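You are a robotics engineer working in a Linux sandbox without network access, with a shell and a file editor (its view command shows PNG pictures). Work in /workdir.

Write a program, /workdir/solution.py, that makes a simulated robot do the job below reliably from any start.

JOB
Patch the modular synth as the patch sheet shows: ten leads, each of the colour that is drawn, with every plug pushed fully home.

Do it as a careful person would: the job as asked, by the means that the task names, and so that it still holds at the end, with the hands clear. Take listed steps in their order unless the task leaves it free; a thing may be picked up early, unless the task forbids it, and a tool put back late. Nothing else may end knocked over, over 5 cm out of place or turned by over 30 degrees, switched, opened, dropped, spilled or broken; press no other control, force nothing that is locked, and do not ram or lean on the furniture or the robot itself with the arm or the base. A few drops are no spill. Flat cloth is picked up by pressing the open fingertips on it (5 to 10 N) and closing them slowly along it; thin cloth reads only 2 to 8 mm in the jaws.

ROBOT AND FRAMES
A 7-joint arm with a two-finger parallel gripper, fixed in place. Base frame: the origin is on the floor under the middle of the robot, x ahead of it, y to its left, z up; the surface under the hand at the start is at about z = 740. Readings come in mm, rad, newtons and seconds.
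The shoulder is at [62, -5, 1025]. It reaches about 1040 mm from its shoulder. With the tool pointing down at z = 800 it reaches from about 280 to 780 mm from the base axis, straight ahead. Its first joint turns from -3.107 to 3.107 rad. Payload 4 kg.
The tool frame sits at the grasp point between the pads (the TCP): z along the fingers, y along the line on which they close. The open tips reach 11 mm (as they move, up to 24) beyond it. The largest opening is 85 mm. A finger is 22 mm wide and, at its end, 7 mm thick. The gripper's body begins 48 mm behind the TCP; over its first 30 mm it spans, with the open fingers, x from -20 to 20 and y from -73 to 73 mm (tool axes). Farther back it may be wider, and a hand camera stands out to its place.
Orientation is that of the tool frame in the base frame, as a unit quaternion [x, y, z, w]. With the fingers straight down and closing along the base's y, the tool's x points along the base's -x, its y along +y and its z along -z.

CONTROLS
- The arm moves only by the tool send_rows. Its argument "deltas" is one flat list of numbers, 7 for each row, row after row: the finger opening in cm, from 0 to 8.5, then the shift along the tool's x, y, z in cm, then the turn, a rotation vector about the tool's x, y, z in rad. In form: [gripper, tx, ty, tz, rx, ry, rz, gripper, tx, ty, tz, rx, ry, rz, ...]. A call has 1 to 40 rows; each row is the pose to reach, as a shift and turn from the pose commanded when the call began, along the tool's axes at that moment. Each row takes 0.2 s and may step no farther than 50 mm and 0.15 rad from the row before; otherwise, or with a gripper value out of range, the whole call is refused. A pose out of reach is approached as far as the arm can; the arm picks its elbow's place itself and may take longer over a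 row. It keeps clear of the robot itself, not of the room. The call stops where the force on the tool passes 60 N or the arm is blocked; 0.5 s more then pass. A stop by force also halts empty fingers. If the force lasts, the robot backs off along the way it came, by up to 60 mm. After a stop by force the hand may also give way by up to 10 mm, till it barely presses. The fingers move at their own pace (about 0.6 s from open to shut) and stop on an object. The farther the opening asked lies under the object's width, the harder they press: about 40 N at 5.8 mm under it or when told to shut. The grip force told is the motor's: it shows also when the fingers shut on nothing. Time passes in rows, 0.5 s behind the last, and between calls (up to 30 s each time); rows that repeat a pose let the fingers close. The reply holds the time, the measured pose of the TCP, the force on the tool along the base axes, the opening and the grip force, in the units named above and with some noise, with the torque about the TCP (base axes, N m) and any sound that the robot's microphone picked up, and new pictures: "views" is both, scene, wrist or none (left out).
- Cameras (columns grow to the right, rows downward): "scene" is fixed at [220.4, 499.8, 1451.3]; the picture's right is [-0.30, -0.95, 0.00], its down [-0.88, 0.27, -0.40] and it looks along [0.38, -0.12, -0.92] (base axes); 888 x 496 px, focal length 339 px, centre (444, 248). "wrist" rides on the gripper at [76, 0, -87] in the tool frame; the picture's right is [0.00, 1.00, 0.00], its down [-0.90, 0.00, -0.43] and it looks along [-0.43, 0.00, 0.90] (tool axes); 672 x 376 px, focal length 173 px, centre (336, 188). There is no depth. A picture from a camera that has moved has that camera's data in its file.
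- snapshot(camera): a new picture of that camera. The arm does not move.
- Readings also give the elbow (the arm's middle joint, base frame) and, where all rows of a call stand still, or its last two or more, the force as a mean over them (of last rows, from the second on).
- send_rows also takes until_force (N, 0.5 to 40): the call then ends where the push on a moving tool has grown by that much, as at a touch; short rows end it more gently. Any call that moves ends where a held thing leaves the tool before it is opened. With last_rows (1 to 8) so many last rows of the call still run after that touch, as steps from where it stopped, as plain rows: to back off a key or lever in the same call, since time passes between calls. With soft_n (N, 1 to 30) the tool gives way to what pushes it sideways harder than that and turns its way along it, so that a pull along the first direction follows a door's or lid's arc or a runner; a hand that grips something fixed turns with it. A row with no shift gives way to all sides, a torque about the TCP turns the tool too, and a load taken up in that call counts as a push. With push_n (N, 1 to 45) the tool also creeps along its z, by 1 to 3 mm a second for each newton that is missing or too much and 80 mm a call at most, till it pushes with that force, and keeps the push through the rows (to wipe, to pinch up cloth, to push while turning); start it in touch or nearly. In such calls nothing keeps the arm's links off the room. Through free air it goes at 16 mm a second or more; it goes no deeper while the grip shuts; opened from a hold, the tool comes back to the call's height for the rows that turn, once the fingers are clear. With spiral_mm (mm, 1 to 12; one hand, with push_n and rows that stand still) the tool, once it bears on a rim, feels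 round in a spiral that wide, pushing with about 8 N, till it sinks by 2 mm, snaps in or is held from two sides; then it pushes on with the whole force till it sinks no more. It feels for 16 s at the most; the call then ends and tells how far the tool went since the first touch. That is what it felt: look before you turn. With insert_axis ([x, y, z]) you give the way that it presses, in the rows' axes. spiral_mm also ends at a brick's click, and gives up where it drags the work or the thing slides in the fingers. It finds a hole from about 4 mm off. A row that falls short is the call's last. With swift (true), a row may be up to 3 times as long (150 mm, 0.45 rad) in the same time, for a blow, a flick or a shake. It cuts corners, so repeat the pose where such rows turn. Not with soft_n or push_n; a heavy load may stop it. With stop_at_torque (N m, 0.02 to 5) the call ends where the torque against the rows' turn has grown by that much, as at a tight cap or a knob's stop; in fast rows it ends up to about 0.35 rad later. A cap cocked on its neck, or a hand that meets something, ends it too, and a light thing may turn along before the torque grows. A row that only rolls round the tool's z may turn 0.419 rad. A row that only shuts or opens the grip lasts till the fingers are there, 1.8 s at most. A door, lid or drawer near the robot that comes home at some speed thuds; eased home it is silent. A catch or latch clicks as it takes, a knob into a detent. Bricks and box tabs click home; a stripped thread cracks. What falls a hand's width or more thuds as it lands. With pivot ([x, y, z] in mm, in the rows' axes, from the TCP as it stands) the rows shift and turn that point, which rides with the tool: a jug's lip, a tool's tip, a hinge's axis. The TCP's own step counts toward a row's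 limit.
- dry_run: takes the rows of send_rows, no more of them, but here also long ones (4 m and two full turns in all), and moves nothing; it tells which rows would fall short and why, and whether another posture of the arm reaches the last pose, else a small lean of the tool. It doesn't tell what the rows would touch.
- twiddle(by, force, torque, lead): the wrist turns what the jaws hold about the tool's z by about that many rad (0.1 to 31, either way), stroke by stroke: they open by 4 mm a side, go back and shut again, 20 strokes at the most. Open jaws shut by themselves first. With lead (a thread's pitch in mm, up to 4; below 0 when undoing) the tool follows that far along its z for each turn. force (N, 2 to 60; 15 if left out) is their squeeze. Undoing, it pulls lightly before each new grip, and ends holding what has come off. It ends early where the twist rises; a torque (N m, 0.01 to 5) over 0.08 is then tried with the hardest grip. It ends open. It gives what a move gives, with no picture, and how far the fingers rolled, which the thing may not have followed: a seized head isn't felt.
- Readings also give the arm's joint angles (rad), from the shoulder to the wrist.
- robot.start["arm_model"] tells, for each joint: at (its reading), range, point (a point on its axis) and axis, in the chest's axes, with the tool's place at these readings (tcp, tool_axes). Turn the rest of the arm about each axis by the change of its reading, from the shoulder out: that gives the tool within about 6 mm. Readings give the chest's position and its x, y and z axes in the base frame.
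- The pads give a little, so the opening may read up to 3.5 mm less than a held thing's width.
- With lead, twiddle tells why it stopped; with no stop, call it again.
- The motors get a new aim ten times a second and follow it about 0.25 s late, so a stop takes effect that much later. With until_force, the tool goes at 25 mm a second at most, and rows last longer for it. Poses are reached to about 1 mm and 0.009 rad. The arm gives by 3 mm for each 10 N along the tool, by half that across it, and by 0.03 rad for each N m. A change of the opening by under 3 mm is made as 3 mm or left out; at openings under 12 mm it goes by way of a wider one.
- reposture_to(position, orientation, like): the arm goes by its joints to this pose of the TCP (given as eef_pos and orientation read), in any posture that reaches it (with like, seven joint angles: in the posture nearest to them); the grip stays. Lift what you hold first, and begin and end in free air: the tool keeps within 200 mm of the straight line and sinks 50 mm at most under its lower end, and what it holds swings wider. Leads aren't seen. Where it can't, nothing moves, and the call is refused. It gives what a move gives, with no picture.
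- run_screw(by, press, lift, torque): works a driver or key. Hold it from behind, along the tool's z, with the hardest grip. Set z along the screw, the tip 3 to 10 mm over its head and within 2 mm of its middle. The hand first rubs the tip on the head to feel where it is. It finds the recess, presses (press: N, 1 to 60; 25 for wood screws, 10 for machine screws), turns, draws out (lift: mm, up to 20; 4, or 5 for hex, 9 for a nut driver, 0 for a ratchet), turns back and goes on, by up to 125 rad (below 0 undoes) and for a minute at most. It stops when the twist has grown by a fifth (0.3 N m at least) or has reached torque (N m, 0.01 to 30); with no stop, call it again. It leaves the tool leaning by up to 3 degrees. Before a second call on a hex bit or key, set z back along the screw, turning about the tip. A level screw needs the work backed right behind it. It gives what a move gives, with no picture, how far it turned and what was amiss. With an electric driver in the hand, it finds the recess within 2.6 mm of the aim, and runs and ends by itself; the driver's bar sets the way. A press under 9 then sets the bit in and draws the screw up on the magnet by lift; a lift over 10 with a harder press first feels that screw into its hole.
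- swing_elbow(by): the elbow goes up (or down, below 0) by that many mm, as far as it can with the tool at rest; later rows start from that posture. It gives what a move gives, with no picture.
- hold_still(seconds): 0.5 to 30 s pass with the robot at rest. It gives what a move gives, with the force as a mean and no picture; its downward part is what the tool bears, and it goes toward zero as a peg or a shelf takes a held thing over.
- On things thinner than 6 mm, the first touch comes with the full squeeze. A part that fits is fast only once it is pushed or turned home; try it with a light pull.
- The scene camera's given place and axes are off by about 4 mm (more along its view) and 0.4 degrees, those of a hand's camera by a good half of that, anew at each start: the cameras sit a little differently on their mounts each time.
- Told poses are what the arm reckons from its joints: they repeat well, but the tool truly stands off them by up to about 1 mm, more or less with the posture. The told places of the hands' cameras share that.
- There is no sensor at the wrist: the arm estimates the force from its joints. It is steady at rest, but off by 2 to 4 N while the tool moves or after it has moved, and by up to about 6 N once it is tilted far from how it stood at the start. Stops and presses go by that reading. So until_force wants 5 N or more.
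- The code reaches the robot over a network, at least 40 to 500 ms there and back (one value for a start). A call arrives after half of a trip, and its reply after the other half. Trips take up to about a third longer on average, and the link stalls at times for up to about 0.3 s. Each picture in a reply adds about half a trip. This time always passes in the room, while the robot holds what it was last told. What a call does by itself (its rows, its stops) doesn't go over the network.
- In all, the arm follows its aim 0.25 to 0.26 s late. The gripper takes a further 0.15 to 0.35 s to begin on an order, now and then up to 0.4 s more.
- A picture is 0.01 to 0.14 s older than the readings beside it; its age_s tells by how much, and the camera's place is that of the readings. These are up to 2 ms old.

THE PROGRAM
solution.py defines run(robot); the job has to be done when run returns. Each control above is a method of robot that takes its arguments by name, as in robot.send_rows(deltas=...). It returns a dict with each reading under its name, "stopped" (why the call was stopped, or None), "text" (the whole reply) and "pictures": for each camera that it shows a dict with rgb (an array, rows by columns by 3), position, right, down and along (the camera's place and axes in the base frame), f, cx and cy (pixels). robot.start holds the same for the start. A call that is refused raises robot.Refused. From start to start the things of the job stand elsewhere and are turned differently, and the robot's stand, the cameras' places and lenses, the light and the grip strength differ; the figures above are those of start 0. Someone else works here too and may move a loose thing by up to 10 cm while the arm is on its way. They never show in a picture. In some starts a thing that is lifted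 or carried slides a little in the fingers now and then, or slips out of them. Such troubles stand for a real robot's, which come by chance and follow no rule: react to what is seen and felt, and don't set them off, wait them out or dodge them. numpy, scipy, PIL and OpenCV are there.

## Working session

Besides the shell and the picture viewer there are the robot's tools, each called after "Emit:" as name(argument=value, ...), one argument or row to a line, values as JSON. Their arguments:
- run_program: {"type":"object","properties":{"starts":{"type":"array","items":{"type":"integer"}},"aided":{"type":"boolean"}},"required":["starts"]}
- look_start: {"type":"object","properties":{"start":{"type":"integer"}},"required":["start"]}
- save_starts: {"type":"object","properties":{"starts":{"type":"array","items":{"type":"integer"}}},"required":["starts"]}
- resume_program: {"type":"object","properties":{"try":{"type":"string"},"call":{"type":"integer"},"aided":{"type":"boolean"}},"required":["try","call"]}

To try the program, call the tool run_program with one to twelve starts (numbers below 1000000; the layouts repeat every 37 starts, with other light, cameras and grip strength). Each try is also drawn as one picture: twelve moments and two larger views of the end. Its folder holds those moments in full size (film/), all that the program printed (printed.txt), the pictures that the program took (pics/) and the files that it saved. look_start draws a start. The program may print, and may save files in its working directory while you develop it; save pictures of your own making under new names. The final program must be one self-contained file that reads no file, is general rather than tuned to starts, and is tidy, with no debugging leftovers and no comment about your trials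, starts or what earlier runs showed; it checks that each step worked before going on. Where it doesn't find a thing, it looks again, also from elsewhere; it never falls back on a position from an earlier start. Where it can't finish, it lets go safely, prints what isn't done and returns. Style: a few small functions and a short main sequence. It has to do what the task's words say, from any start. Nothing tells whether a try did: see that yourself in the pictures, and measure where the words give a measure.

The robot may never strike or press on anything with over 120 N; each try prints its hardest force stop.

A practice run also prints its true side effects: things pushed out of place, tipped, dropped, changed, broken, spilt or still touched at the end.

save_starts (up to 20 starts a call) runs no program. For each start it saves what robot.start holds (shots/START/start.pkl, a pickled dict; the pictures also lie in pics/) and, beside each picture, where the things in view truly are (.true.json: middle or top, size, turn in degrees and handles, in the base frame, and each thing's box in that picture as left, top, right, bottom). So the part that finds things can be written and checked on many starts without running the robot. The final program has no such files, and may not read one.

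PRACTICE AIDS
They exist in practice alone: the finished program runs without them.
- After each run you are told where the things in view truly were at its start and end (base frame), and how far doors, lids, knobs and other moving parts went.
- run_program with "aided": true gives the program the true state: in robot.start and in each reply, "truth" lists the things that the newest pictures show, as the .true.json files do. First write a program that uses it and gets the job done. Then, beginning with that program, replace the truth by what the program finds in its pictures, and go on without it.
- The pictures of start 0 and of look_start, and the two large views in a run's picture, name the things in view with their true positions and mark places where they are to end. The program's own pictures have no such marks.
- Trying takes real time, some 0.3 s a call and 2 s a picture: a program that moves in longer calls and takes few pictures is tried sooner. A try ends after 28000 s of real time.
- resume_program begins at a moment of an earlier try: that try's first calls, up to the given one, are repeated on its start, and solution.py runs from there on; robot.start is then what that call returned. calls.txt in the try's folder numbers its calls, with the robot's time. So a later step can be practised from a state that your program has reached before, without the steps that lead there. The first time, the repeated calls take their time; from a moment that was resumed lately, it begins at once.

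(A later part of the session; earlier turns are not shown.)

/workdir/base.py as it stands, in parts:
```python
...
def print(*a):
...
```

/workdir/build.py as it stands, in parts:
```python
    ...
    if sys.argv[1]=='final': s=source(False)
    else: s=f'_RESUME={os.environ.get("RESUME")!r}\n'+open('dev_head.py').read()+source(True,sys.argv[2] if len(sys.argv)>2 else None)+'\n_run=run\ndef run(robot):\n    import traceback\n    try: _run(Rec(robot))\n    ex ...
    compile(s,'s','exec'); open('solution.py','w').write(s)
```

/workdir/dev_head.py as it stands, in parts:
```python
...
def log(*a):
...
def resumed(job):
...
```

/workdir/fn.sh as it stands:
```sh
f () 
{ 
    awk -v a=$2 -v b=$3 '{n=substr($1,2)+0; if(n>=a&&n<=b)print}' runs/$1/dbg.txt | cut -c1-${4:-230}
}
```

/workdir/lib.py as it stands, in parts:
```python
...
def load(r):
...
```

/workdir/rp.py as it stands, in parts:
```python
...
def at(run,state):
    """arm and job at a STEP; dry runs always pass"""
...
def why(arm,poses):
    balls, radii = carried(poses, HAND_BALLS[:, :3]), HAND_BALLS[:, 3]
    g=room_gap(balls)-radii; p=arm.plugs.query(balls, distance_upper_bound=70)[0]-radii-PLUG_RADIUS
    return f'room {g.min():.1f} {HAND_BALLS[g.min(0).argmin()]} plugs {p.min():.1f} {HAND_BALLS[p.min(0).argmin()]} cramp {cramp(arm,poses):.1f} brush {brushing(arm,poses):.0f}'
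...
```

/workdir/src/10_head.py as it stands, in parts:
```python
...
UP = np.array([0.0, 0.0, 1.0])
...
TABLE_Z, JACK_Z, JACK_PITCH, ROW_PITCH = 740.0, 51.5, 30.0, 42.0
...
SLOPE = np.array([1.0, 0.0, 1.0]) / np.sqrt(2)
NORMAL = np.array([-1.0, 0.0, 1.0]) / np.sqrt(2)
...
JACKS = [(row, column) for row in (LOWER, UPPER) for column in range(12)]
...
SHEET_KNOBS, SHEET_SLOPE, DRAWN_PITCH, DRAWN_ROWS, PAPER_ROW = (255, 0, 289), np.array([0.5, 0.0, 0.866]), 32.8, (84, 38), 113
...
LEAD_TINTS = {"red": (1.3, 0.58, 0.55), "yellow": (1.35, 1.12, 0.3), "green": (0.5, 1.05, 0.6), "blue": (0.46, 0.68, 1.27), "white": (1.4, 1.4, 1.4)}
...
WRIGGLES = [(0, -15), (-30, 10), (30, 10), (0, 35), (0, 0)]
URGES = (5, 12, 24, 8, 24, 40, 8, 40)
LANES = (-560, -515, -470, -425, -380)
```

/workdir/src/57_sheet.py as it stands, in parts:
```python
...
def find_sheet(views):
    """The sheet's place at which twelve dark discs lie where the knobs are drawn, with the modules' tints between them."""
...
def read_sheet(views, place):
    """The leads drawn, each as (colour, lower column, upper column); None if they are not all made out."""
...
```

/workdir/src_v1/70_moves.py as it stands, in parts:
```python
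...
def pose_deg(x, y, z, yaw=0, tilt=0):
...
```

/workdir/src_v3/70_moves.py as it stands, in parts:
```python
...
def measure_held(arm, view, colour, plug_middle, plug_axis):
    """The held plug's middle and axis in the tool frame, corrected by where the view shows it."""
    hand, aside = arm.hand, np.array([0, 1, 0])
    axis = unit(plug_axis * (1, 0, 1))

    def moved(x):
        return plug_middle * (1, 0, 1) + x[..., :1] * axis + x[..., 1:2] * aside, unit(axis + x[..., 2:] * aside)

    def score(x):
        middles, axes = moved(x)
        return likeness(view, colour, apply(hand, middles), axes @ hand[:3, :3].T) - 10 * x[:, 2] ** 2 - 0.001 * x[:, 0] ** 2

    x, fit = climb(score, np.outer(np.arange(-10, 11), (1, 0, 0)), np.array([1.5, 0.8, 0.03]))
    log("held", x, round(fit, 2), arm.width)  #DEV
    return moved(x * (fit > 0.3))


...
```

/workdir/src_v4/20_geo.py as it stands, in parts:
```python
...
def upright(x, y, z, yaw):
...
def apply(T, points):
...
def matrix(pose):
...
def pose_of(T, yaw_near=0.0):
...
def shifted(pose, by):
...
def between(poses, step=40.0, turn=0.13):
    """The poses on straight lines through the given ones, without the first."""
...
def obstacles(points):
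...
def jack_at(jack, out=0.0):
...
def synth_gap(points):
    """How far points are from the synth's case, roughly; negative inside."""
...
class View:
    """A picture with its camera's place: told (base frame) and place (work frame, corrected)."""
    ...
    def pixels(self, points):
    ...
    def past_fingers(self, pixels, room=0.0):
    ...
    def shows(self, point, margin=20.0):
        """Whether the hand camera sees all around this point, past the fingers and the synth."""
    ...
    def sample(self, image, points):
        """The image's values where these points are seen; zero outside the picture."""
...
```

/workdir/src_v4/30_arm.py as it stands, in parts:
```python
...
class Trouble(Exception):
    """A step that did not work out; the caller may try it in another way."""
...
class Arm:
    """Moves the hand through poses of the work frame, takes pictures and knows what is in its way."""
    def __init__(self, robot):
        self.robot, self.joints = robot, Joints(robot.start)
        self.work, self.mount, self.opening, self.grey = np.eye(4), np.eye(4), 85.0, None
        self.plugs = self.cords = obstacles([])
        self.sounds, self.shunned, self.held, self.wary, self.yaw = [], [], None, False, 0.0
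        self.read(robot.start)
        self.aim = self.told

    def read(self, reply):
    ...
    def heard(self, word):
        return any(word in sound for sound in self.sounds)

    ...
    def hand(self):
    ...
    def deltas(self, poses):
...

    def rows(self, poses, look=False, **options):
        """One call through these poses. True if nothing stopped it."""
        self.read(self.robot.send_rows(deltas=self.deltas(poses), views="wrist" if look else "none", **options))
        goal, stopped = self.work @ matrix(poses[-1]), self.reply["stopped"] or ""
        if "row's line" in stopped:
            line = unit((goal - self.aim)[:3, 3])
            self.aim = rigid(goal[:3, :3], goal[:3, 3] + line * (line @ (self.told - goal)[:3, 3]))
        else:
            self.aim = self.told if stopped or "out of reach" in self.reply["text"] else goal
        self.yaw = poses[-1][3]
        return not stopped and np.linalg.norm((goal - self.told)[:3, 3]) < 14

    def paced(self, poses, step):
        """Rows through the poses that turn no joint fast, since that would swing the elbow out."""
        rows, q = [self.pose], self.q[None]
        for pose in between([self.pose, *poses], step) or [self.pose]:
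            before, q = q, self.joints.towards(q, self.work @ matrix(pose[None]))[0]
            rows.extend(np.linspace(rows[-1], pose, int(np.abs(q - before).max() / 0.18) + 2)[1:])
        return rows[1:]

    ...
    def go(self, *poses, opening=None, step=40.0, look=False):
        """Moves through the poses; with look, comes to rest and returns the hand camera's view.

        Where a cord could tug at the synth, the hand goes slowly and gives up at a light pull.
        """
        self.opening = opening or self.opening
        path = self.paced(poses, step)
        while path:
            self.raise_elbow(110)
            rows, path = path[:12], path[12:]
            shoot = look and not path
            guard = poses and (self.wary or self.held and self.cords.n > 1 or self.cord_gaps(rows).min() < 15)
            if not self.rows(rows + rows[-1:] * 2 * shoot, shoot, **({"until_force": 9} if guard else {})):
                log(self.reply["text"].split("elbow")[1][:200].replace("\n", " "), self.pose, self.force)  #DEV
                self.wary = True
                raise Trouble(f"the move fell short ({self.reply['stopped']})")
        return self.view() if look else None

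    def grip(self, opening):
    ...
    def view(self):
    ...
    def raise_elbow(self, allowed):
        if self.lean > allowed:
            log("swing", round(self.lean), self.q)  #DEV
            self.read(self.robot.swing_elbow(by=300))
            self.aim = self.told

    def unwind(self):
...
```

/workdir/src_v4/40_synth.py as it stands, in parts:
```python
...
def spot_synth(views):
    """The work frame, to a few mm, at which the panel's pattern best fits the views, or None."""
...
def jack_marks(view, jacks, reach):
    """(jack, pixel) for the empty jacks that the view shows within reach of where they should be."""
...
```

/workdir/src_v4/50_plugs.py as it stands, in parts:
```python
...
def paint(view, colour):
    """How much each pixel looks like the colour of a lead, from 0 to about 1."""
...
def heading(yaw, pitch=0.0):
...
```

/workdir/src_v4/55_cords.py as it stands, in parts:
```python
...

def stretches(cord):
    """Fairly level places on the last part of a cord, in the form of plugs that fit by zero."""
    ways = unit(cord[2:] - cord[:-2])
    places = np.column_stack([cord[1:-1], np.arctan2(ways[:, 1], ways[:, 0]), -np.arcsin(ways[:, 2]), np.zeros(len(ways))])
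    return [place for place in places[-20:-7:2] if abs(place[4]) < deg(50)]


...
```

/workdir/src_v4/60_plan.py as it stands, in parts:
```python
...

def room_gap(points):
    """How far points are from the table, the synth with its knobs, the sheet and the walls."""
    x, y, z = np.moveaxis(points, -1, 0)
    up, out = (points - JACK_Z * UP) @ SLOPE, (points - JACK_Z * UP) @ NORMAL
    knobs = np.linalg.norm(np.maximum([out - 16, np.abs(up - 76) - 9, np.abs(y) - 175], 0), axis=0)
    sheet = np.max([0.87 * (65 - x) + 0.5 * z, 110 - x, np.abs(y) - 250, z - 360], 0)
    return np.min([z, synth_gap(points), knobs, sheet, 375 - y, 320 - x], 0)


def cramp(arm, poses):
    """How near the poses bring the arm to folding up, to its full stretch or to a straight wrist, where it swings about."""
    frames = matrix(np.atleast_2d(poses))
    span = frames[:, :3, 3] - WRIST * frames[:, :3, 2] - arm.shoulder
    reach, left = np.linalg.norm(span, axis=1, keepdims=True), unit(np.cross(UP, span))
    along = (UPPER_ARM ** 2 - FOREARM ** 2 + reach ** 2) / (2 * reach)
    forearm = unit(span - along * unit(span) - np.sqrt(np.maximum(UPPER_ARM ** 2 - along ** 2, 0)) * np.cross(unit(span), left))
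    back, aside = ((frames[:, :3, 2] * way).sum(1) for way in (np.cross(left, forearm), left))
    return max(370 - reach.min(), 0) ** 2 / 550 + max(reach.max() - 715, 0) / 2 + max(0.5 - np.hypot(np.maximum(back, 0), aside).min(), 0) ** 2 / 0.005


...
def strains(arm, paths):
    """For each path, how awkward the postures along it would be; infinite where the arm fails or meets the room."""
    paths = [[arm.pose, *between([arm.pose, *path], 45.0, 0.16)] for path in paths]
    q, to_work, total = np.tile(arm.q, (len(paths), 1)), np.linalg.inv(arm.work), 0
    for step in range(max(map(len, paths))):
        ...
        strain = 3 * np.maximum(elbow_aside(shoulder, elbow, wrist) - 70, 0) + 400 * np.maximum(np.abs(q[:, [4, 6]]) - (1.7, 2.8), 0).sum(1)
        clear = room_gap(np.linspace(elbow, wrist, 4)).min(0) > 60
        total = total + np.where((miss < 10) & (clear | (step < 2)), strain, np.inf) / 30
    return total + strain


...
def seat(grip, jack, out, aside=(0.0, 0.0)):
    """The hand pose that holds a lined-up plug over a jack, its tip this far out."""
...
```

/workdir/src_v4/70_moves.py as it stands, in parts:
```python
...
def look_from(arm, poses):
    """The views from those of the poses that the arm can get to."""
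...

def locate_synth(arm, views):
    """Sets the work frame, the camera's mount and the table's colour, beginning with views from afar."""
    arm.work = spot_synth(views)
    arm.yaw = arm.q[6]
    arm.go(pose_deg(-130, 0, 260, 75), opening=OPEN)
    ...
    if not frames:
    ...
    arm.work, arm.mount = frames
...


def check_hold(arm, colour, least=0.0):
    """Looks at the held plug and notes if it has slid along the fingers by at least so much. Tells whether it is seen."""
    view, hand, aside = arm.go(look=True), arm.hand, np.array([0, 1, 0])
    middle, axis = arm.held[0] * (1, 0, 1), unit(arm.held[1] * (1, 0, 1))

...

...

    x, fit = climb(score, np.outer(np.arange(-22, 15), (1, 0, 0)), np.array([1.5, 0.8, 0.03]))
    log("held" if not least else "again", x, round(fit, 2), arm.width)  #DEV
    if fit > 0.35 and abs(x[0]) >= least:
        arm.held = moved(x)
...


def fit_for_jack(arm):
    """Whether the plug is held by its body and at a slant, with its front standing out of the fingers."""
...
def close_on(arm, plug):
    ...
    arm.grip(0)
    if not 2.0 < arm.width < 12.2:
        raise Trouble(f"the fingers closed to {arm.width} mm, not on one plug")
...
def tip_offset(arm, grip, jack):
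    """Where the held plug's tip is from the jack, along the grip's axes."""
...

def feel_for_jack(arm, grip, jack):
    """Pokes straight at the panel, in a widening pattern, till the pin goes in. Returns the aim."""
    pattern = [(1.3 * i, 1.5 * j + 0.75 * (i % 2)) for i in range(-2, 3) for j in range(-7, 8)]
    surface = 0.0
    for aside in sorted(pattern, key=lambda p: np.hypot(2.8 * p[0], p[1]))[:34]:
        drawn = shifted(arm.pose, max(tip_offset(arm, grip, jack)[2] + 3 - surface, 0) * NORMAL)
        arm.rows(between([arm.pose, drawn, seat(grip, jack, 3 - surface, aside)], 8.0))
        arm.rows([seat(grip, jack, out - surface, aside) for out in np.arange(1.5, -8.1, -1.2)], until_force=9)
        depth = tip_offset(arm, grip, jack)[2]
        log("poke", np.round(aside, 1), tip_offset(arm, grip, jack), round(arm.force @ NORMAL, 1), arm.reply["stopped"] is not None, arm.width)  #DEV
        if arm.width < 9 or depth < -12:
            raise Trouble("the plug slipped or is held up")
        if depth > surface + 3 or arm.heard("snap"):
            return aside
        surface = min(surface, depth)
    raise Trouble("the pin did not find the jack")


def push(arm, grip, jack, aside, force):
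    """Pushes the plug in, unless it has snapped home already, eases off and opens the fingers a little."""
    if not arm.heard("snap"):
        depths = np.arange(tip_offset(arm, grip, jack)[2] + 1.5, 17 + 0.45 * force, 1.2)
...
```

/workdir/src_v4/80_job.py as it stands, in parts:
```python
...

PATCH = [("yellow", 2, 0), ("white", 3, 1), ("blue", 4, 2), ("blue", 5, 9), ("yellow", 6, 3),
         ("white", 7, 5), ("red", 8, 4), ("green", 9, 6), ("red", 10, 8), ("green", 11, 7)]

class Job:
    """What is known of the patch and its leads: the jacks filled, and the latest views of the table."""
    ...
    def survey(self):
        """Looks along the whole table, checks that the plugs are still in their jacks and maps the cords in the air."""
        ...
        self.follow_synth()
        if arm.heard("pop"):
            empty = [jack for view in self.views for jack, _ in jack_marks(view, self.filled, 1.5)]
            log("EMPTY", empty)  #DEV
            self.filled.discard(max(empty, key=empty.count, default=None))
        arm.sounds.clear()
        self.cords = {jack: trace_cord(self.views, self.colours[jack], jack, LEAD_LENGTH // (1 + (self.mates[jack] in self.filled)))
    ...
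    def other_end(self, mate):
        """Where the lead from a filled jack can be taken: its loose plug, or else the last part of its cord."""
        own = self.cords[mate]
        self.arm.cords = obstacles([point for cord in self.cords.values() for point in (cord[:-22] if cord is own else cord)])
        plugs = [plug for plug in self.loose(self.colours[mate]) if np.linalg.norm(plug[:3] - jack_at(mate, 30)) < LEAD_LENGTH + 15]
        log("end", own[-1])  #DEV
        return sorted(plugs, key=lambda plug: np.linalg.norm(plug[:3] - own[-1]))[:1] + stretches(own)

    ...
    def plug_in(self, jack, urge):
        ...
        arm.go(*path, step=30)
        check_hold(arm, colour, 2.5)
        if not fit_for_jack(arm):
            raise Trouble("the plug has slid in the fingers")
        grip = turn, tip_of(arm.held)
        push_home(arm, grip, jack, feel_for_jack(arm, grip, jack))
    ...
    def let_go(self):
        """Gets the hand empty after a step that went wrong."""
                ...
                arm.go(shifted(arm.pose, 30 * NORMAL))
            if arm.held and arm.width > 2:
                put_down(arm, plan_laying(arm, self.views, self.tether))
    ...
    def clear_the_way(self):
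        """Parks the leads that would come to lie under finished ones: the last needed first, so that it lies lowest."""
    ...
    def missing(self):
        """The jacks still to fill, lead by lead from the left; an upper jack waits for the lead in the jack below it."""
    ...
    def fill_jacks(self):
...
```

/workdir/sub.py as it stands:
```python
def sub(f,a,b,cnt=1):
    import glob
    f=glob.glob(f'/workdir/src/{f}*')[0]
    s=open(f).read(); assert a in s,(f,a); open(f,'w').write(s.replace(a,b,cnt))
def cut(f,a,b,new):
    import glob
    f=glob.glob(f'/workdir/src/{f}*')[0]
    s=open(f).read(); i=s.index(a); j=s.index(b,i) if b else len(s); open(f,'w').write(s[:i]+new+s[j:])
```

```bash
cd /workdir && . ./fn.sh; g(){ echo "== $1"; f 020_start$1 $2 $3 260 | grep -v -E "swing|fit |dry|joints allow" | cut -d' ' -f1,4- | sed 's/  */ /g' | cut -c1-170; }; g 4 1330 1490; g 8 690 800; g 6 193 198; g 6 258 268; python3 t37.py 020_start6 193 194 198;  python3 t37.py 020_start6 258 263 270
```

```text
== 4
[1330 STEP green (1, 7) [ 1.49 0.52 0.41 1.51 -0.17 1.02 -0.28]
[1330 loose green [-191.44 -236.85 6.35 -2.07 0.56]
[1330 end [-193.04 -236.51 5.68]
[1339 close [-191.44 -236.85 6.35 -2.07 0.02 0.56] 3 [-191.74 -238.11 6.05 -2.05 -0.02 0.78] [-191.74 -238.06 6.06 -2.05 -0.02 0.78]
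[1340 grasp [ 0. 36.] 18 0 SLIDE
[1346 lowered False [ 0.86 -0.86 0.04] [-2.47 -1.49 -1. ]
[1349 TROUBLE the fingers closed to 0.0 mm, not on one plug
[1365 STEP green (1, 7) [ 0.99 0.54 -0.38 1.48 0.3 1.04 -0.66]
[1365 loose green [-162.47 -202.92 6.35 -2.18 0.54]
[1365 end [-163.88 -204.28 3.18]
[1373 close [-162.47 -202.92 6.35 -2.18 0.03 0.54] 3 [-161.75 -203.27 6.05 -2.17 -0.05 0.78] [-161.81 -203.27 6.11 -2.17 -0.06 0.78]
[1376 grasp [ 0. 36.] 17 0 SLIDE
[1378 lowered False [-0.72 -0.13 -0.48] [-1.98 -0.29 0.5 ]
[1381 regrasp [-1.92 -0. 23.98] 3.5
[1384 lowered False [-0.18 -0.09 -0.36] [-1.76 -0.93 0.8 ]
[1400 STEP green (1, 7) [ 0.98 0.54 -0.4 1.49 0.32 1.05 -0.68]
[1400 loose green [-111.31 -212.98 6.01 -1.97 0.57]
[1400 end [-110.78 -213.64 5.31]
[1408 close [-111.31 -212.98 6.01 -1.97 0.01 0.57] 3 [-110.51 -212.53 5.55 -1.97 -0.05 0.79] [-110.48 -212.41 5.51 -1.97 -0.05 0.79]
[1409 grasp [ 0. 36.] 17 0 SLIDE
[1411 lowered False [-0.67 -0.33 -0.41] [-1.48 -0.36 2. ]
[1415 held [-18.72 -1.06 0.01] 0.69 10.7
[1415 regrasp [-17.45 -1.06 12.99] 10.7
[1418 lowered False [ 0.45 -0.82 -0.13] [0.42 0. 0.9 ]
[1433 STEP green (1, 7) [ 0.79 0.61 -0.73 1.48 0.53 1.11 -0.84]
[1433 loose green [ -64.52 -203.79 5.98 -1.97 0.62] [ -58.9 -189.56 5.3 4.4 0.31]
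[1433 end [ -64.81 -205.68 0.01]
[1441 close [ -64.52 -203.79 5.98 -1.97 -0.03 0.62] 3 [ -64.19 -203.98 6.35 -1.97 -0.09 0.77] [ -64.15 -203.93 6.26 -1.97 -0.07 0.78]
[1442 grasp [0. 0.] 0 0 
[1444 lowered False [-0.46 0.3 -0.03] [-0.99 -0.71 1.4 ]
[1446 regrasp [ 0.13 -0. 19.03] 10.7
[1449 lowered False [ 0.04 -0.12 0.28] [-0.92 -0.36 2.6 ]
[1464 STEP green (1, 7) [ 0.8 0.61 -0.72 1.48 0.52 1.11 -0.84]
[1464 loose green [ -86.1 -234.57 6.17 -2.14 0.62]
[1464 end [ -88.12 -241.15 8.53]
[1472 close [ -86.1 -234.57 6.17 -2.14 -0. 0.62] 3 [ -85.79 -235.15 5.6 -2.15 -0.02 0.81] [ -85.79 -235.21 5.69 -2.14 -0.01 0.81]
[1473 grasp [10. 36.] 10 0 
[1475 lowered False [-0.68 -0.31 0.44] [-1.69 -1.14 3.5 ]
[1478 held [ 1.09 -0.58 0.05] 0.86 11.3
[1483 again [ 0.47 -0.71 0.04] 0.57 11.3
[1485 poke [0. 0.] [-0.49 -0.23 4.77] 4.8 False 11.3
[1486 HEARD snap
[1486 push [ 1.04 -0.98 15.03] 19.4 snap 10.7
== 8
[690 poke [-1.3 -6.8] [-1.15 0.78 2.19] 0.7 True 10.7
[690 TROUBLE the pin did not find the jack
[695 lowered False [ 6.05 -0.1 4.86] [-3.11 -0.01 1.1 ]
[711 STEP yellow (1, 3) [-0.83 0.57 0.06 1.37 -0.15 1.11 0.87]
[711 loose yellow [-178.26 118.49 6.71 -2.62 0.43]
[711 end [-180.11 118.38 5.47]
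[719 close [-178.26 118.49 6.71 -2.62 -0.05 0.43] 3 [-178.36 118.43 6.2 -2.63 0.02 0.64] [-178.22 118.55 6.42 -2.63 0.01 0.64]
[720 grasp [-180. -11.95] 6 0 
[722 lowered False [5.54 0.15 4.98] [-3.11 1.5 0.6 ]
[725 TROUBLE the fingers closed to 0.0 mm, not on one plug
[738 STEP yellow (1, 3) [-0.59 0.59 0.47 1.38 -0.39 1.17 1.06]
[738 loose yellow [-179.4 115.57 6.14 -2.55 0.44]
[738 end [-181.08 117.22 4.49]
[744 close [-179.4 115.57 6.14 -2.55 -0.05 0.44] 2 [-179.59 115.66 6.21 -2.56 0.03 0.64] [-179.54 115.68 6.31 -2.56 0.02 0.64]
[745 grasp [30. 36.] 7 6 SLIDE
[750 lowered False [5.29 0.47 4.84] [-2.25 2.16 0.8 ]
[753 TROUBLE the fingers closed to 0.0 mm, not on one plug
[768 STEP yellow (1, 3) [-0.79 0.57 0.14 1.39 -0.2 1.1 0.93]
[768 loose yellow [-179.09 110.5 6.66 -2.39 0.45]
[768 end [-178.69 113.44 4.06]
[775 stretch [-112.29 71.49 6.4 2.05 -0.12 0. ] [-108.4 64.82 5.83 1.93 -0.95] 0.72
[777 grasp [180. -66.59] 10 2 
[781 lowered False [ 0.89 -0.73 0.28] [-1.14 0.63 1.5 ]
[783 regrasp [-0.11 0. 21.62] 3.3
[788 lowered True [-0.74 -0.41 10.41] [-0.13 0.39 1. ]
== 6
[193 STEP yellow (0, 2) [ 1.24 0.77 -0.01 1.02 0.08 1.24 -0.52]
[193 loose yellow [ 75.75 -422.85 7.18 -0.13 0.61] [-208.36 -449.19 7.75 -2.64 0.61] [-81.83 54.09 6.15 -0.15 0.47] [-86.95 20.42 6.31 -0.16 0.47]
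[198 TROUBLE the move fell short (None)
== 6
[258 STEP yellow (1, 0) [ 0.11 1.02 -0.15 0.51 0.05 1.49 0.58]
[258 loose yellow [ 76.11 -422.8 7.58 -0.13 0.63] [-208.55 -449.57 7.98 -2.61 0.62] [-81.01 72.45 10.02 -1.55 0.48]
[258 end [-81.28 79.94 14.1 ]
[266 close [-81.01 72.45 10.02 -1.55 0.16 0.48] 3 [-81.03 73.57 8.8 -1.52 0.18 0.63] [-81.03 73.38 8.96 -1.52 0.17 0.63]
[267 grasp [ 0. 48.] 22 0 SLIDE
[268 TROUBLE the move fell short (stopped in row 9: the force on the tool changed by as much as was asked; the commanded pose now lies on the row's line, as far along as 
196 send_ 12  [-133.   69.  140.  -19.    0.   43.] F [-2.  1.  0.] M [-0.2 -0.  -0.2] w 21.6   
197 swing 0  [-125.   88.  139.  -16.    3.   43.] F [-2.  1.  1.] M [-0.1 -0.  -0.1] w 21.6   
198 send_ 4  [-141.   49.   82.  -21.   -3.   43.] F [-2.  0.  1.] M [-0.  -0.1 -0.2] w 21.6 P  
263 send_ 6  [-98.  60.  94. -88.  13.  -9.] F [-2. -1.  1.] M [ 0.1 -0.2  0. ] w 21.6 P  
265 send_ 10  [-61.  62.  94. -89. -12.  -9.] F [-2. -0. -0.] M [-0.2 -0.3 -0. ] w 21.6 P  
266 send_ 4  [-79.  61.  96. -88.   0.  -9.] F [-3.  0.  2.] M [-0.2 -0.3 -0. ] w 21.6   
268 send_ 9 9 [-79.  61.  41. -88.   0.  39.] F [-1. -4.  2.] M [ 0.2 -0.1 -0.2] w 21.6   stopped in row 9: the force on the tool changed by as much a
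269 send_ 1  [-79.  61.  41. -88.   0.  39.] F [-1. -4.  3.] M [ 0.2 -0.2 -0.3] w 21.6   
270 swing 0  [-79.  61.  40. -88.   0.  39.] F [-3. -3.  2.] M [-0.2 -0.3 -0.2] w 21.6   
```

```bash
cd /workdir && cat > t50.py <<'E'
import re,glob,numpy as np
np.set_printoptions(suppress=True,precision=2,linewidth=200)
E0=[];E1={g:[] for g in (.2,.3,.5)}
for f in sorted(glob.glob('runs/01[89]*/dbg.txt')+glob.glob('runs/02*/dbg.txt')):
    o=[]
    for st in open(f).read().split('STEP')[1:]:
        U=[np.fromstring(m[1],sep=' ') for m in re.finditer(r'push \[(.*?)\]',st)]
        if 'HEARD snap' in st and len(U)==1: o.append(U[0][:2])
    if len(o)<3: continue
    o=np.array(o); print(f[5:16],len(o),o.mean(0),o.std(0)); E0+=list(o)
    for g in E1:
        d=np.zeros(2)
        for x in o: E1[g].append(x-d); d=d+g*(x-d)
print(np.sqrt(np.mean(np.square(E0),0)),*[(g,np.sqrt(np.mean(np.square(e),0))) for g,e in E1.items()])
E
python3 t50.py; cat > t51.py <<'E'
from rp import *
import glob
from collections import Counter
lib.log=lambda *a:None
# false 'empty' votes
for run in ('020_start7','020_start8','020_start4','020_start2','020_start12','020_start6'):
    out=[]
    for st in sorted(int(re.findall(r'state_(\d+)',f)[0]) for f in glob.glob(f'runs/{run}/state_*.pkl'))[-12::3]:
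        try: arm,job,c,j=at(run,st)
        except Exception as e: continue
        v=Counter(j for w in job.views for j,_ in jack_marks(w,JACKS,1.5))
        out.append((max([v[j] for j in job.filled],default=0),sorted(v[j] for j in JACKS if j not in job.filled)[:3]))
    print(run,out)
E
python3 t51.py
```

```text
018_start0/ 11 [ 0.41 -0.51] [0.41 0.46]
018_start1/ 13 [ 0.3  -0.95] [0.54 0.38]
018_start10 5 [ 0.06 -0.12] [0.38 0.47]
018_start12 4 [-0.61 -0.23] [0.93 0.59]
018_start3/ 16 [-1.09 -0.12] [0.72 0.43]
018_start8/ 14 [-0.38 -0.4 ] [0.53 0.59]
019_start0/ 17 [ 0.45 -0.43] [0.35 0.58]
019_start1/ 18 [ 0.51 -0.47] [0.5 0.5]
019_start10 17 [-0.52 -0.1 ] [0.61 0.33]
019_start12 14 [-0.95 -0.53] [0.95 0.63]
019_start23 16 [0.47 0.14] [0.63 0.26]
019_start3/ 20 [-0.29 -0.12] [0.67 0.41]
019_start4/ 14 [ 0.09 -0.63] [0.53 0.46]
019_start8/ 6 [ 0.09 -0.5 ] [0.8  0.44]
020_start12 19 [-0.5  -0.53] [1.17 0.49]
020_start2/ 19 [-0.36 -0.07] [0.5  0.61]
020_start4/ 15 [ 0.03 -0.58] [0.59 0.56]
020_start5/ 9 [-0.02 -0.43] [0.34 0.46]
020_start6/ 11 [ 0.35 -0.05] [0.28 0.48]
020_start7/ 19 [-0.06 -0.58] [0.63 0.57]
020_start8/ 19 [-0.1  -0.56] [0.45 0.54]
[0.79 0.67] (0.2, array([0.71, 0.57])) (0.3, array([0.72, 0.57])) (0.5, array([0.77, 0.6 ]))
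020_start7 [(0, [2, 3, 3]), (1, [3, 3, 3]), (2, [2, 3, 3]), (0, [2, 3, 3])]
020_start8 [(1, [2, 3, 3]), (1, [2, 3, 3]), (1, [0, 3, 4]), (1, [0, 3, 3])]
020_start4 [(0, [1, 2, 2]), (1, [1, 2, 2]), (1, [1, 3, 3]), (2, [1, 2, 2])]
020_start2 [(1, [3, 3, 3]), (1, [2, 3, 3]), (1, [2, 3, 3]), (1, [3, 3, 3])]
020_start12 [(2, [2, 3, 3]), (1, [1, 3, 3]), (1, [2, 3, 3]), (2, [2, 3, 3])]
020_start6 [(1, [2, 2, 3]), (1, [2, 3, 3]), (1, [2, 3, 3]), (1, [2, 2, 3])]
```

```bash
cd /workdir && cat > t52.py <<'E'
from rp import *
import glob
from collections import Counter
lib.log=lambda *a:None
R=[]
for run in ('020_start7','020_start8','020_start4','020_start2','020_start12','020_start6'):
    for st in sorted(int(re.findall(r'state_(\d+)',f)[0]) for f in glob.glob(f'runs/{run}/state_*.pkl'))[-22::4]:
        try: arm,job,c,j=at(run,st)
        except Exception as e: continue
        v=Counter(j for w in job.views for j,_ in jack_marks(w,JACKS,1.5))
        for j,c in job.colours.items():
            pts=jack_at(j,np.array([4,8,12,16,20.]))
            s=[w.sample(paint(w,c),pts).mean() for w in job.views if np.all(w.past_fingers(w.pixels(pts))) and np.all((w.pixels(pts)>0)&(w.pixels(pts)<2*w.centre))]
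            R.append((c,j in job.filled,np.median(s),np.min(s),v[j],len(s),j[0],j[1]))
pickle.dump(R,open('x2.pkl','wb'))
for c in LEAD_TINTS:
    for f in (True,False):
        a=np.array([r[2:] for r in R if r[0]==c and r[1]==f])
        if len(a): print(c,f,len(a),'med',np.percentile(a[:,0],[0,10,50,90,100]),'votes',np.bincount(a[:,2].astype(int)),'n',a[:,3].mean().round(1))
E
python3 t52.py
```

```text
red True 52 med [0.56 1.08 1.1  1.1  1.1 ] votes [52] n 4.7
red False 92 med [0.   0.   0.01 0.04 0.05] votes [ 0  1  3 18 28  8 34] n 4.8
yellow True 131 med [0.58 0.99 1.04 1.07 1.1 ] votes [92 33  6] n 4.0
yellow False 13 med [0.01 0.01 0.25 0.27 0.27] votes [0 0 1 7 0 1 4] n 4.2
green True 33 med [0.95 0.98 1.02 1.07 1.08] votes [33] n 4.7
green False 111 med [0. 0. 0. 0. 0.] votes [ 0  1  1 28 36 10 35] n 4.8
blue True 110 med [0.58 0.82 0.95 1.03 1.06] votes [109   1] n 4.4
blue False 34 med [0.   0.   0.   0.12 0.12] votes [ 0  0  2  5 21  0  6] n 4.1
white True 116 med [0.06 0.33 0.51 0.8  0.9 ] votes [95 18  2  1] n 3.9
white False 28 med [0.   0.   0.03 0.09 0.13] votes [ 0  0  3 12  1  2 10] n 4.3
```

```bash
cd /workdir && cat > e9.py <<'E'
from sub import *
# --- arm: bookkeeping of the commanded pose
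cut('30_','    def rows(self','    def paced(','''    def rows(self, poses, look=False, **options):
        """One call through these poses. True if nothing stopped it."""
        self.read(self.robot.send_rows(deltas=self.deltas(poses), views="wrist" if look else "none", **options))
        short = self.reply["stopped"] or "out of reach" in self.reply["text"]
        self.aim, self.yaw = self.told if short else self.work @ matrix(poses[-1]), poses[-1][3]
        return not self.reply["stopped"]

    def recentre(self, allowed):
        """In free air, takes the hand's pose for the commanded one if they differ by more than so many mm."""
        if np.linalg.norm(apply(self.told - self.aim, np.outer((-1, 1), (50, 50, 0))), axis=1).max() > allowed:
            if allowed > 2: log("recentre", (self.told - self.aim)[:3, 3])  #DEV
            self.aim = self.told

''')
sub('30_','''            if not self.rows(rows + rows[-1:] * 2 * shoot, shoot, **({"until_force": 9} if guard else {})):
                log(self.reply["text"].split("elbow")[1][:200].replace("\\n", " "), self.pose, self.force)  #DEV
                self.wary = True
                raise Trouble(f"the move fell short ({self.reply['stopped']})")
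''','''            free = self.rows(rows + rows[-1:] * 2 * shoot, shoot, **({"until_force": 9} if guard else {}))
            if not free or np.linalg.norm(self.hand[:3, 3] - rows[-1][:3]) > 30:
                log("short", str(self.reply["stopped"])[:50], self.pose, rows[-1], self.force)  #DEV
                self.wary = True
                raise Trouble("the hand was held up on its way")
            self.recentre(3.5)
''')
sub('30_','''            self.read(self.robot.swing_elbow(by=300))
            self.aim = self.told
''','''            self.read(self.robot.swing_elbow(by=300))
            self.aim = self.told
''')
sub('30_','''        self.plugs = self.cords = obstacles([])
''','''        self.plugs = self.cords = obstacles([])
        self.sheet = np.array([*SHEET_KNOBS[:2], 0.0])
''')
sub('30_','''        return any(word in sound for sound in self.sounds)''','''        return sum(sound.count(word) for sound in self.sounds)''')
# --- room
cut('60_','def room_gap','def cramp','''def room_gap(arm, points):
    """How far points are from the table, the synth with its knobs, the sheet and the walls."""
    x, y, z = np.moveaxis(points, -1, 0)
    up, out = (points - JACK_Z * UP) @ SLOPE, (points - JACK_Z * UP) @ NORMAL
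    knobs = np.linalg.norm(np.maximum([out - 16, np.abs(up - 76) - 9, np.abs(y) - 175], 0), axis=0)
    back, left = ((points - (*arm.sheet[:2], 0)) @ heading(arm.sheet[2] + turn) for turn in (0, np.pi / 2))
    sheet = np.max([0.5 * (z - SHEET_KNOBS[2]) - 0.866 * back - 8, -135 - back, np.abs(left) - 218, z - 370], 0)
    return np.min([z, synth_gap(points), knobs, sheet, 375 - y, 320 - x], 0)


''')
sub('60_','room_gap(balls)','room_gap(arm, balls)'); sub('60_','room_gap(np.linspace','room_gap(arm, np.linspace')
# --- hold check
cut('70_','def check_hold','    view, hand','''def check_hold(arm, colour):
    """Looks at the held plug and notes how it really sits in the fingers. Tells whether it is seen."""
''')
sub('70_','log("held" if not least else "again", x','log("held", x'); sub('70_','if fit > 0.35 and abs(x[0]) >= least:','if fit > 0.35:')
sub('70_','if not 2.0 < arm.width','if not 1.2 < arm.width')
sub('80_','''        check_hold(arm, colour, 2.5)
        if not fit_for_jack(arm):
            raise Trouble("the plug has slid in the fingers")
''','''        arm.go(look=True)  #DEV
''')
cut('70_','def feel_for_jack','def push(','''def feel_for_jack(arm, grip, jack):
    """Pokes straight at the panel, in a widening pattern, till the pin goes in. Returns the aim."""
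    pattern = [(1.45 * i, 1.7 * (j + i % 2 / 2) - 0.4) for i in range(-3, 4) for j in range(-5, 6)]
    blocked = 0
    for aside in sorted(pattern, key=lambda p: np.hypot(1.4 * p[0], p[1] + 0.41))[:31]:
        drawn = shifted(arm.pose, max(tip_offset(arm, grip, jack)[2] + 3, 5 * bool(blocked), 0) * NORMAL)
        arm.rows(between([arm.pose, drawn, seat(grip, jack, 4, aside)], 8.0), **({"until_force": 9} if blocked else {}))
        if not arm.reply["stopped"]:
            arm.recentre(1.2)
            arm.rows([seat(grip, jack, out, aside) for out in np.arange(2.6, -8.3, -1.2)], until_force=9)
        depth = tip_offset(arm, grip, jack)[2]
        log("poke", np.round(aside, 1), tip_offset(arm, grip, jack), round(arm.force @ NORMAL, 1), arm.reply["stopped"] is not None, arm.width)  #DEV
        if depth > 3.3 and not arm.reply["stopped"] or arm.heard("snap"):
            return aside
        blocked += depth < -3
        if arm.width < 9 or blocked > 3:
            raise Trouble("the plug slipped or is held up")
    raise Trouble("the pin did not find the jack")


''')
sub('70_','''        arm.rows(between([arm.pose, drawn, seat(grip, jack, 4, aside)], 8.0), **({"until_force": 9} if blocked else {}))
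        if not arm.reply["stopped"]:
            arm.recentre(1.2)
            arm.rows([seat(grip, jack, out, aside) for out in np.arange(2.6, -8.3, -1.2)], until_force=9)
''','''        if arm.rows(between([arm.pose, drawn, seat(grip, jack, 4, aside)], 8.0), until_force=9):
            arm.recentre(1.2)
            arm.rows([seat(grip, jack, out, aside) for out in np.arange(2.6, -8.3, -1.2)], until_force=9)
''')
# --- empty jacks
sub('55_','def stretches(','''def emptiness(views, jack, colour):
    """Above zero if the views show the jack's hole rather than a plug of this colour in it; one at most."""
    body = jack_at(jack, np.arange(4, 21, 4))
    witnesses = [view for view in views if view.shows(body[2], 10)]
    signs = [len(jack_marks(view, [jack], 1.5)) - view.sample(paint(view, colour), body).mean() for view in witnesses]
    return np.mean(signs or [0])


def stretches(''')
sub('80_','''        if arm.heard("pop"):
            empty = [jack for view in self.views for jack, _ in jack_marks(view, self.filled, 1.5)]
            log("EMPTY", empty)  #DEV
            self.filled.discard(max(empty, key=empty.count, default=None))
''','''        doubts = sorted(((emptiness(self.views, jack, self.colours[jack]), jack) for jack in self.filled), reverse=True)
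        if doubts and (doubts[0][0] > 0.3 or arm.heard("pop")): log("EMPTY", [(round(d, 2), j) for d, j in doubts[:3]])  #DEV
        self.filled -= {jack for k, (doubt, jack) in enumerate(doubts) if doubt > (0 if k < arm.heard("pop") else 0.85)}
''')
sub('80_','''        own = self.cords[mate]
''','''        def failures(cord):
            return sum(np.linalg.norm(cord[-20:] - place, axis=1).min() < 15 for place in self.arm.shunned)

        own = self.cords[mate]
''')
sub('80_','''np.linalg.norm(plug[:3] - own[-1]))[:1] + stretches(own)''','''np.linalg.norm(plug[:3] - own[-1]))[:1] + stretches(min(ways, key=failures))''')
sub('80_','''        log("end", own[-1])  #DEV
''','''        ways = [own, own[::-1]] if np.linalg.norm(own[-1] - own[0]) < 45 else [own]
        log("end", own[-1])  #DEV
''')
sub('80_','''        """Where the lead from a filled jack can be taken: its loose plug, or else the last part of its cord."""''','''        """Where the lead from a filled jack can be taken: its loose plug, or else the last part of its cord.

        A cord that comes back to its jack may have been traced either way round.
        """''')
sub('80_','if arm.held and arm.width > 2:','if arm.held and arm.width > (8 if arm.wary else 1.2):')
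sub('10_','URGES = (5, 12, 24, 8, 24, 40, 8, 40)','URGES = (5, 12, 24, 4, 24, 40, 4, 24, 40, 8, 24, 40)')
sub('10_','LANES = (','''SHEET_LOOKOUTS = [[(98, 70, 305), (98, 0, 305), (98, -70, 305)], [(80, 40, 290), (80, -40, 290), (110, 0, 320)]]
LANES = (''')
# --- start
cut('70_','def locate_synth','    arm.yaw = arm.q[6]','''def first_sight(arm):
    """The work frame, roughly, from the first pictures or else from others taken with the hand swung about."""
    views = [View(picture) for picture in arm.robot.start["pictures"].values()]
    for turn in (0.0, 0.4, -0.8, 0.4):
        if turn:
            arm.go(pose_of(upright(0, 0, 0, turn) @ arm.aim, arm.yaw), look=True)
            views = [arm.view(), View(arm.robot.snapshot(camera="scene")["pictures"]["scene"])]
        work = spot_synth(views)
        if work is not None:
            return work
    raise Trouble("the synth is not seen")


def locate_synth(arm):
    """Sets the work frame, the camera's mount and the table's colour."""
    arm.work = first_sight(arm)
''')
sub('70_','def check_hold','''def read_patch(arm):
    """Looks at the patch sheet, notes where it stands and returns the leads that it shows."""
    for places in SHEET_LOOKOUTS:
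        views = look_from(arm, [pose_deg(*place, 0, 34) for place in places])
        if views:
            arm.sheet = find_sheet(views)
            patch = read_sheet(views, arm.sheet)
            if patch:
                return patch
    raise Trouble("the patch sheet could not be read")


def check_hold''')
cut('80_','PATCH = [','class Job','')
cut('80_','def run(robot)',None,'''def run(robot):
    arm, job = Arm(robot), None
    try:
        if _RES: job = Job(arm, PATCH); resumed(job); return job.fill_jacks()  #DEV
        locate_synth(arm)
        job = Job(arm, read_patch(arm))
        if job.patch != PATCH: log("TROUBLE", "WRONG PATCH", job.patch)  #DEV
        job.survey()
        job.clear_the_way()
        job.fill_jacks()
        log("DONE")  #DEV
    except (Trouble, robot.Refused) as trouble:
        log("TROUBLE", "final", trouble)  #DEV
        if job:
            job.let_go()
        print(f"Not done ({trouble}); jacks (row, column) still empty: {job.missing() if job else 'all'}")
PATCH = [("yellow", 2, 0), ("white", 3, 1), ("blue", 4, 2), ("blue", 5, 9), ("yellow", 6, 3), ("white", 7, 5), ("red", 8, 4), ("green", 9, 6), ("red", 10, 8), ("green", 11, 7)]  #DEV
''')
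E
python3 e9.py && sed -i 's/room_gap(balls)/room_gap(arm,balls)/' rp.py && python3 build.py dev && cat > t52.py <<'E'
from rp import *
import glob
lib.log=lambda *a:None
R=[]
for run in ('020_start7','020_start8','020_start4','020_start2','020_start12','020_start6'):
    for st in sorted(int(re.findall(r'state_(\d+)',f)[0]) for f in glob.glob(f'runs/{run}/state_*.pkl'))[-22::3]:
        try: arm,job,c,j=at(run,st)
        except Exception as e: continue
        for j,c in job.colours.items(): R.append((c,j in job.filled,emptiness(job.views,j,c)))
for c in LEAD_TINTS:
    for f in (True,False):
        a=np.array([r[2] for r in R if r[0]==c and r[1]==f])
        if len(a): print(c,f,len(a),np.percentile(a,[0,5,50,95,100]))
E
python3 t52.py; sed -n '/^def locate_synth/,/^def read_patch/p' src/70_moves.py
```

```text
red True 71 [-1.1  -1.1  -1.09 -0.82 -0.69]
red False 121 [0.32 0.62 0.94 1.   1.  ]
yellow True 176 [-1.08 -1.07 -0.95 -0.52 -0.3 ]
yellow False 16 [0.44 0.67 0.76 0.99 0.99]
green True 49 [-1.07 -1.07 -1.02 -0.72 -0.62]
green False 143 [0.33 0.67 1.   1.   1.  ]
blue True 151 [-1.06 -1.04 -0.93 -0.7  -0.62]
blue False 41 [0.25 0.75 1.   1.   1.  ]
white True 160 [-0.83 -0.78 -0.5  -0.24  0.33]
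white False 32 [0.52 0.55 0.92 0.99 1.  ]
def locate_synth(arm):
    """Sets the work frame, the camera's mount and the table's colour."""
    arm.work = first_sight(arm)
    arm.yaw = arm.q[6]
    arm.go(pose_deg(-130, 0, 260, 75), opening=OPEN)
    views = look_from(arm, [pose_deg(-80, -60, 160, 80, 5), pose_deg(-40, -120, 160, 40, 30), pose_deg(-10, 0, 150, 0, 30),
                            pose_deg(-90, 0, 170, 0, 10), pose_deg(-40, 120, 160, -40, 30), pose_deg(-80, 60, 160, -80, 5)])
    frames = fit_synth(views, JACKS, arm.work @ align_jacks(views, JACKS), arm.mount, 1.0)
    if not frames:
        raise Trouble("the jacks were not found")
    arm.work, arm.mount = frames
    table = np.mgrid[-200:-40:5, -200:200:5, 0:1].reshape(3, -1).T
    arm.grey = np.median(views[3].settle(arm.work, arm.mount).sample(views[3].rgb, table), 0)


def read_patch(arm):
```

```bash
cd /workdir && cat > t53.py <<'E'
import re,glob,numpy as np,pickle,sys
np.set_printoptions(suppress=True,precision=0,linewidth=200)
PATCH = [("yellow", 2, 0), ("white", 3, 1), ("blue", 4, 2), ("blue", 5, 9), ("yellow", 6, 3), ("white", 7, 5), ("red", 8, 4), ("green", 9, 6), ("red", 10, 8), ("green", 11, 7)]
for d in sorted(glob.glob(f'runs/{sys.argv[1]}*')):
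    txt=open(d+'/dbg.txt').read(); o=[]
    for st in txt.split('STEP')[1:]:
        m=re.search(r'end \[(.*?)\]',st)
        if not m: continue
        e=np.fromstring(m[1],sep=' '); P=[np.fromstring(x,sep=' ') for x in re.findall(r'\[([^\[\]]*?)\]',re.search(r'loose \w+(.*)',st)[1])]
        ds=sorted(np.linalg.norm(p[:3]-e) for p in P)
        if not ds or ds[0]>25: o.append(f'{st[1]}{re.match(r".*?, (.+?)[)]",st)[1]}:{np.array(ds[:2])}')
    f=max(glob.glob(d+'/cords_*.pkl'),key=lambda s:int(re.findall(r'_(\d+).pkl',s)[0])); C=pickle.load(open(f,'rb'))[0]
    print(d[5:],*o,'| meet',np.array([np.linalg.norm(C[0,a][-8:,None]-C[1,b][-8:],axis=2).min() for c,a,b in PATCH if (0,a) in C and (1,b) in C]))
E
python3 t53.py 020; python3 t53.py 019
```

```text
020_start10 | meet [2.]
020_start12 b9:[] b9:[] | meet [ 2.  1.  2.  1. 24.  9. 22. 27.  3.  5.]
020_start2 r8:[ 28. 115.] r8:[ 30. 125.] | meet [  2.   2.   1.   3.  18. 137.   7.  19.  83.   1.]
020_start4 y3:[] r4:[ 94. 100.] | meet [ 1.  3.  1. 10. 28. 45.  2.  3.  3.  8.]
020_start5 | meet [ 1.  3.  1. 35.]
020_start6 y0:[576. 630.] w1:[39. 49.] w5:[48. 54.] g7:[62.] | meet [ 2. 85.  0.  2. 55.  1.  8.  3.  2. 32.]
020_start7 | meet [ 3.  3.  4. 15.  1.  2.  4. 59.  2.  2.]
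020_start8 g7:[] | meet [ 4.  2. 59.  3.  1. 47.  2. 22.  3.  1.]
019_start0 | meet [ 2.  2.  3.  3. 22. 44. 61.  2.  2.  3.]
019_start1 y3:[35.] r8:[126. 225.] | meet [ 1.  3.  2.  3.  1.  1. 11. 19.  3. 45.]
019_start10 | meet [ 59. 120. 112. 169. 140.  33. 110.  65.  40.  89.]
019_start12 | meet [ 3.  3.  1. 23. 40.  4.  7.]
019_start23 b9:[280.] r8:[152.] | meet [ 3.  2.  1.  6. 61.  3.  8. 10. 94.  2.]
019_start3 w1:[103. 138.] b2:[231. 396.] w5:[30. 40.] | meet [  1.   3.   1. 171. 111.  47.   9.   2.   2.   0.]
019_start4 g6:[584. 599.] r8:[] g7:[] | meet [ 0.  2.  2.  3. 51. 36.  3. 12.  4.]
019_start8 | meet [1. 2. 1.]
```

```bash
cd /workdir && . ./fn.sh; g(){ echo "== $1"; f $1 $2 $3 360 | grep -E "loose|end|close|stretch|grasp" | cut -d' ' -f1,4- | sed 's/  */ /g' | cut -c1-260; }; g 020_start4 1000 1020; grep -n -A4 "STEP white (1, 1)" runs/019_start3/dbg.txt | cut -c1-260 | sed 's/  */ /g';  grep -n -A4 "STEP blue (1, 2)" runs/019_start3/dbg.txt | cut -c1-260| sed 's/  */ /g'; grep -n -A4 "STEP red (1, 8)" runs/019_start{1,23}/dbg.txt | cut -d'[' -f2- | cut -c1-260| sed 's/  */ /g'
```

```text
== 020_start4
[1000 loose red [ 19.01 -381.73 6.68 -0.79 0.79] [-224.24 -277.35 6.62 -2.98 0.72] [-158.16 -134.51 9.09 -2.14 0.71] [-101.49 -41.12 45.61 -1.23 0.4 ] [-112.96 -70.55 38.59 -2.15 0.31]
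[1000 end [-19.5 -77.19 73.86]
[1011 close [-158.16 -134.51 9.09 -2.14 0.28 0.71] 3 [-158.01 -135.15 9.15 -2.15 0.26 0.88] [-157.99 -135.13 9.19 -2.15 0.27 0.88]
[1012 grasp [ 0. 48.] 0 0 
97:[323 523s 606r] STEP white (1, 1) [ 0.25 0.74 0.52 1.13 -0.46 1.27 0.99]
98-[323 523s 607r] loose white [ 131.04 -269.97 7.03 -2.67 0.89] [ 117.07 -238.78 6.68 -2.66 0.89] [-149.58 7.58 12.33 -2.23 0.8 ] [-244.04 -596.96 9.31 -1.62 0.61] [-248.05 -573.33 5.2 1.45 0.52] [ 150.38 -226.99 
99-[323 523s 607r] end [-187.05 -88.02 8.24]
100-[325 532s 619r] swing 125 [ 1.12 0.54 0.98 1.67 -0.47 1.18 -0.69]
101-[330 539s 625r] swing 128 [ 1.81 0.67 0.76 2.05 0.03 0.61 -2.73]
129:[425 688s 851r] STEP blue (1, 2) [ 0.2 0.73 0.43 1.13 -0.41 1.25 0.95]
130-[425 688s 852r] loose blue [ 36.03 -271.46 6.47 1.14 0.66] [-182.08 -379.66 8.44 3.2 0.58] [-182.74 -9.47 9.37 -2.49 0.56]
131-[425 688s 852r] end [ 6.86 123.03 2.32]
132-[429 699s 861r] swing 183 [ 1.54 1.06 1.04 1.51 -0.49 1.45 -2.19]
133-[432 703s 866r] swing 112 [ 1.61 0.89 0.6 1.65 0.03 1.17 -2.98]
1281 2037s 3177r] STEP red (1, 8) [ 0.87 0.57 0.25 1.4 -0.05 1.09 -0.73]
1281 2037s 3178r] loose red [-232.08 -136.66 10.42 2.7 0.58] [-105.85 -174.53 25.22 5.62 0.32]
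1281 2037s 3178r] end [-11.02 -95.21 0.33]
1289 2054s 3194r] swing 132 [-1.14 0.82 -0.65 1.95 0.03 1.02 3.05]
1291 2056s 3196r] close [-232.08 -136.66 10.42 2.7 0.29 0.58] 3 [-232.28 -136.81 9.25 2.68 0.28 0.81] [-232.21 -136.77 9.18 2.68 0.28 0.81]
--
1040 2028s 2721r] STEP red (1, 8) [ 1.44 0.6 0.24 1.34 -0.09 1.08 -0.37]
1040 2028s 2722r] loose red [-154.24 -124.3 22.67 3.08 0.49]
1040 2028s 2722r] end [ -9.24 -134.41 66.15]
1044 2040s 2733r] swing 135 [ 1.04 0.68 0.85 1.82 -0.74 0.91 -1.85]
1047 2044s 2738r] swing 128 [ 1.41 0.61 0.81 2.09 -0.29 0.35 -2.48]
```

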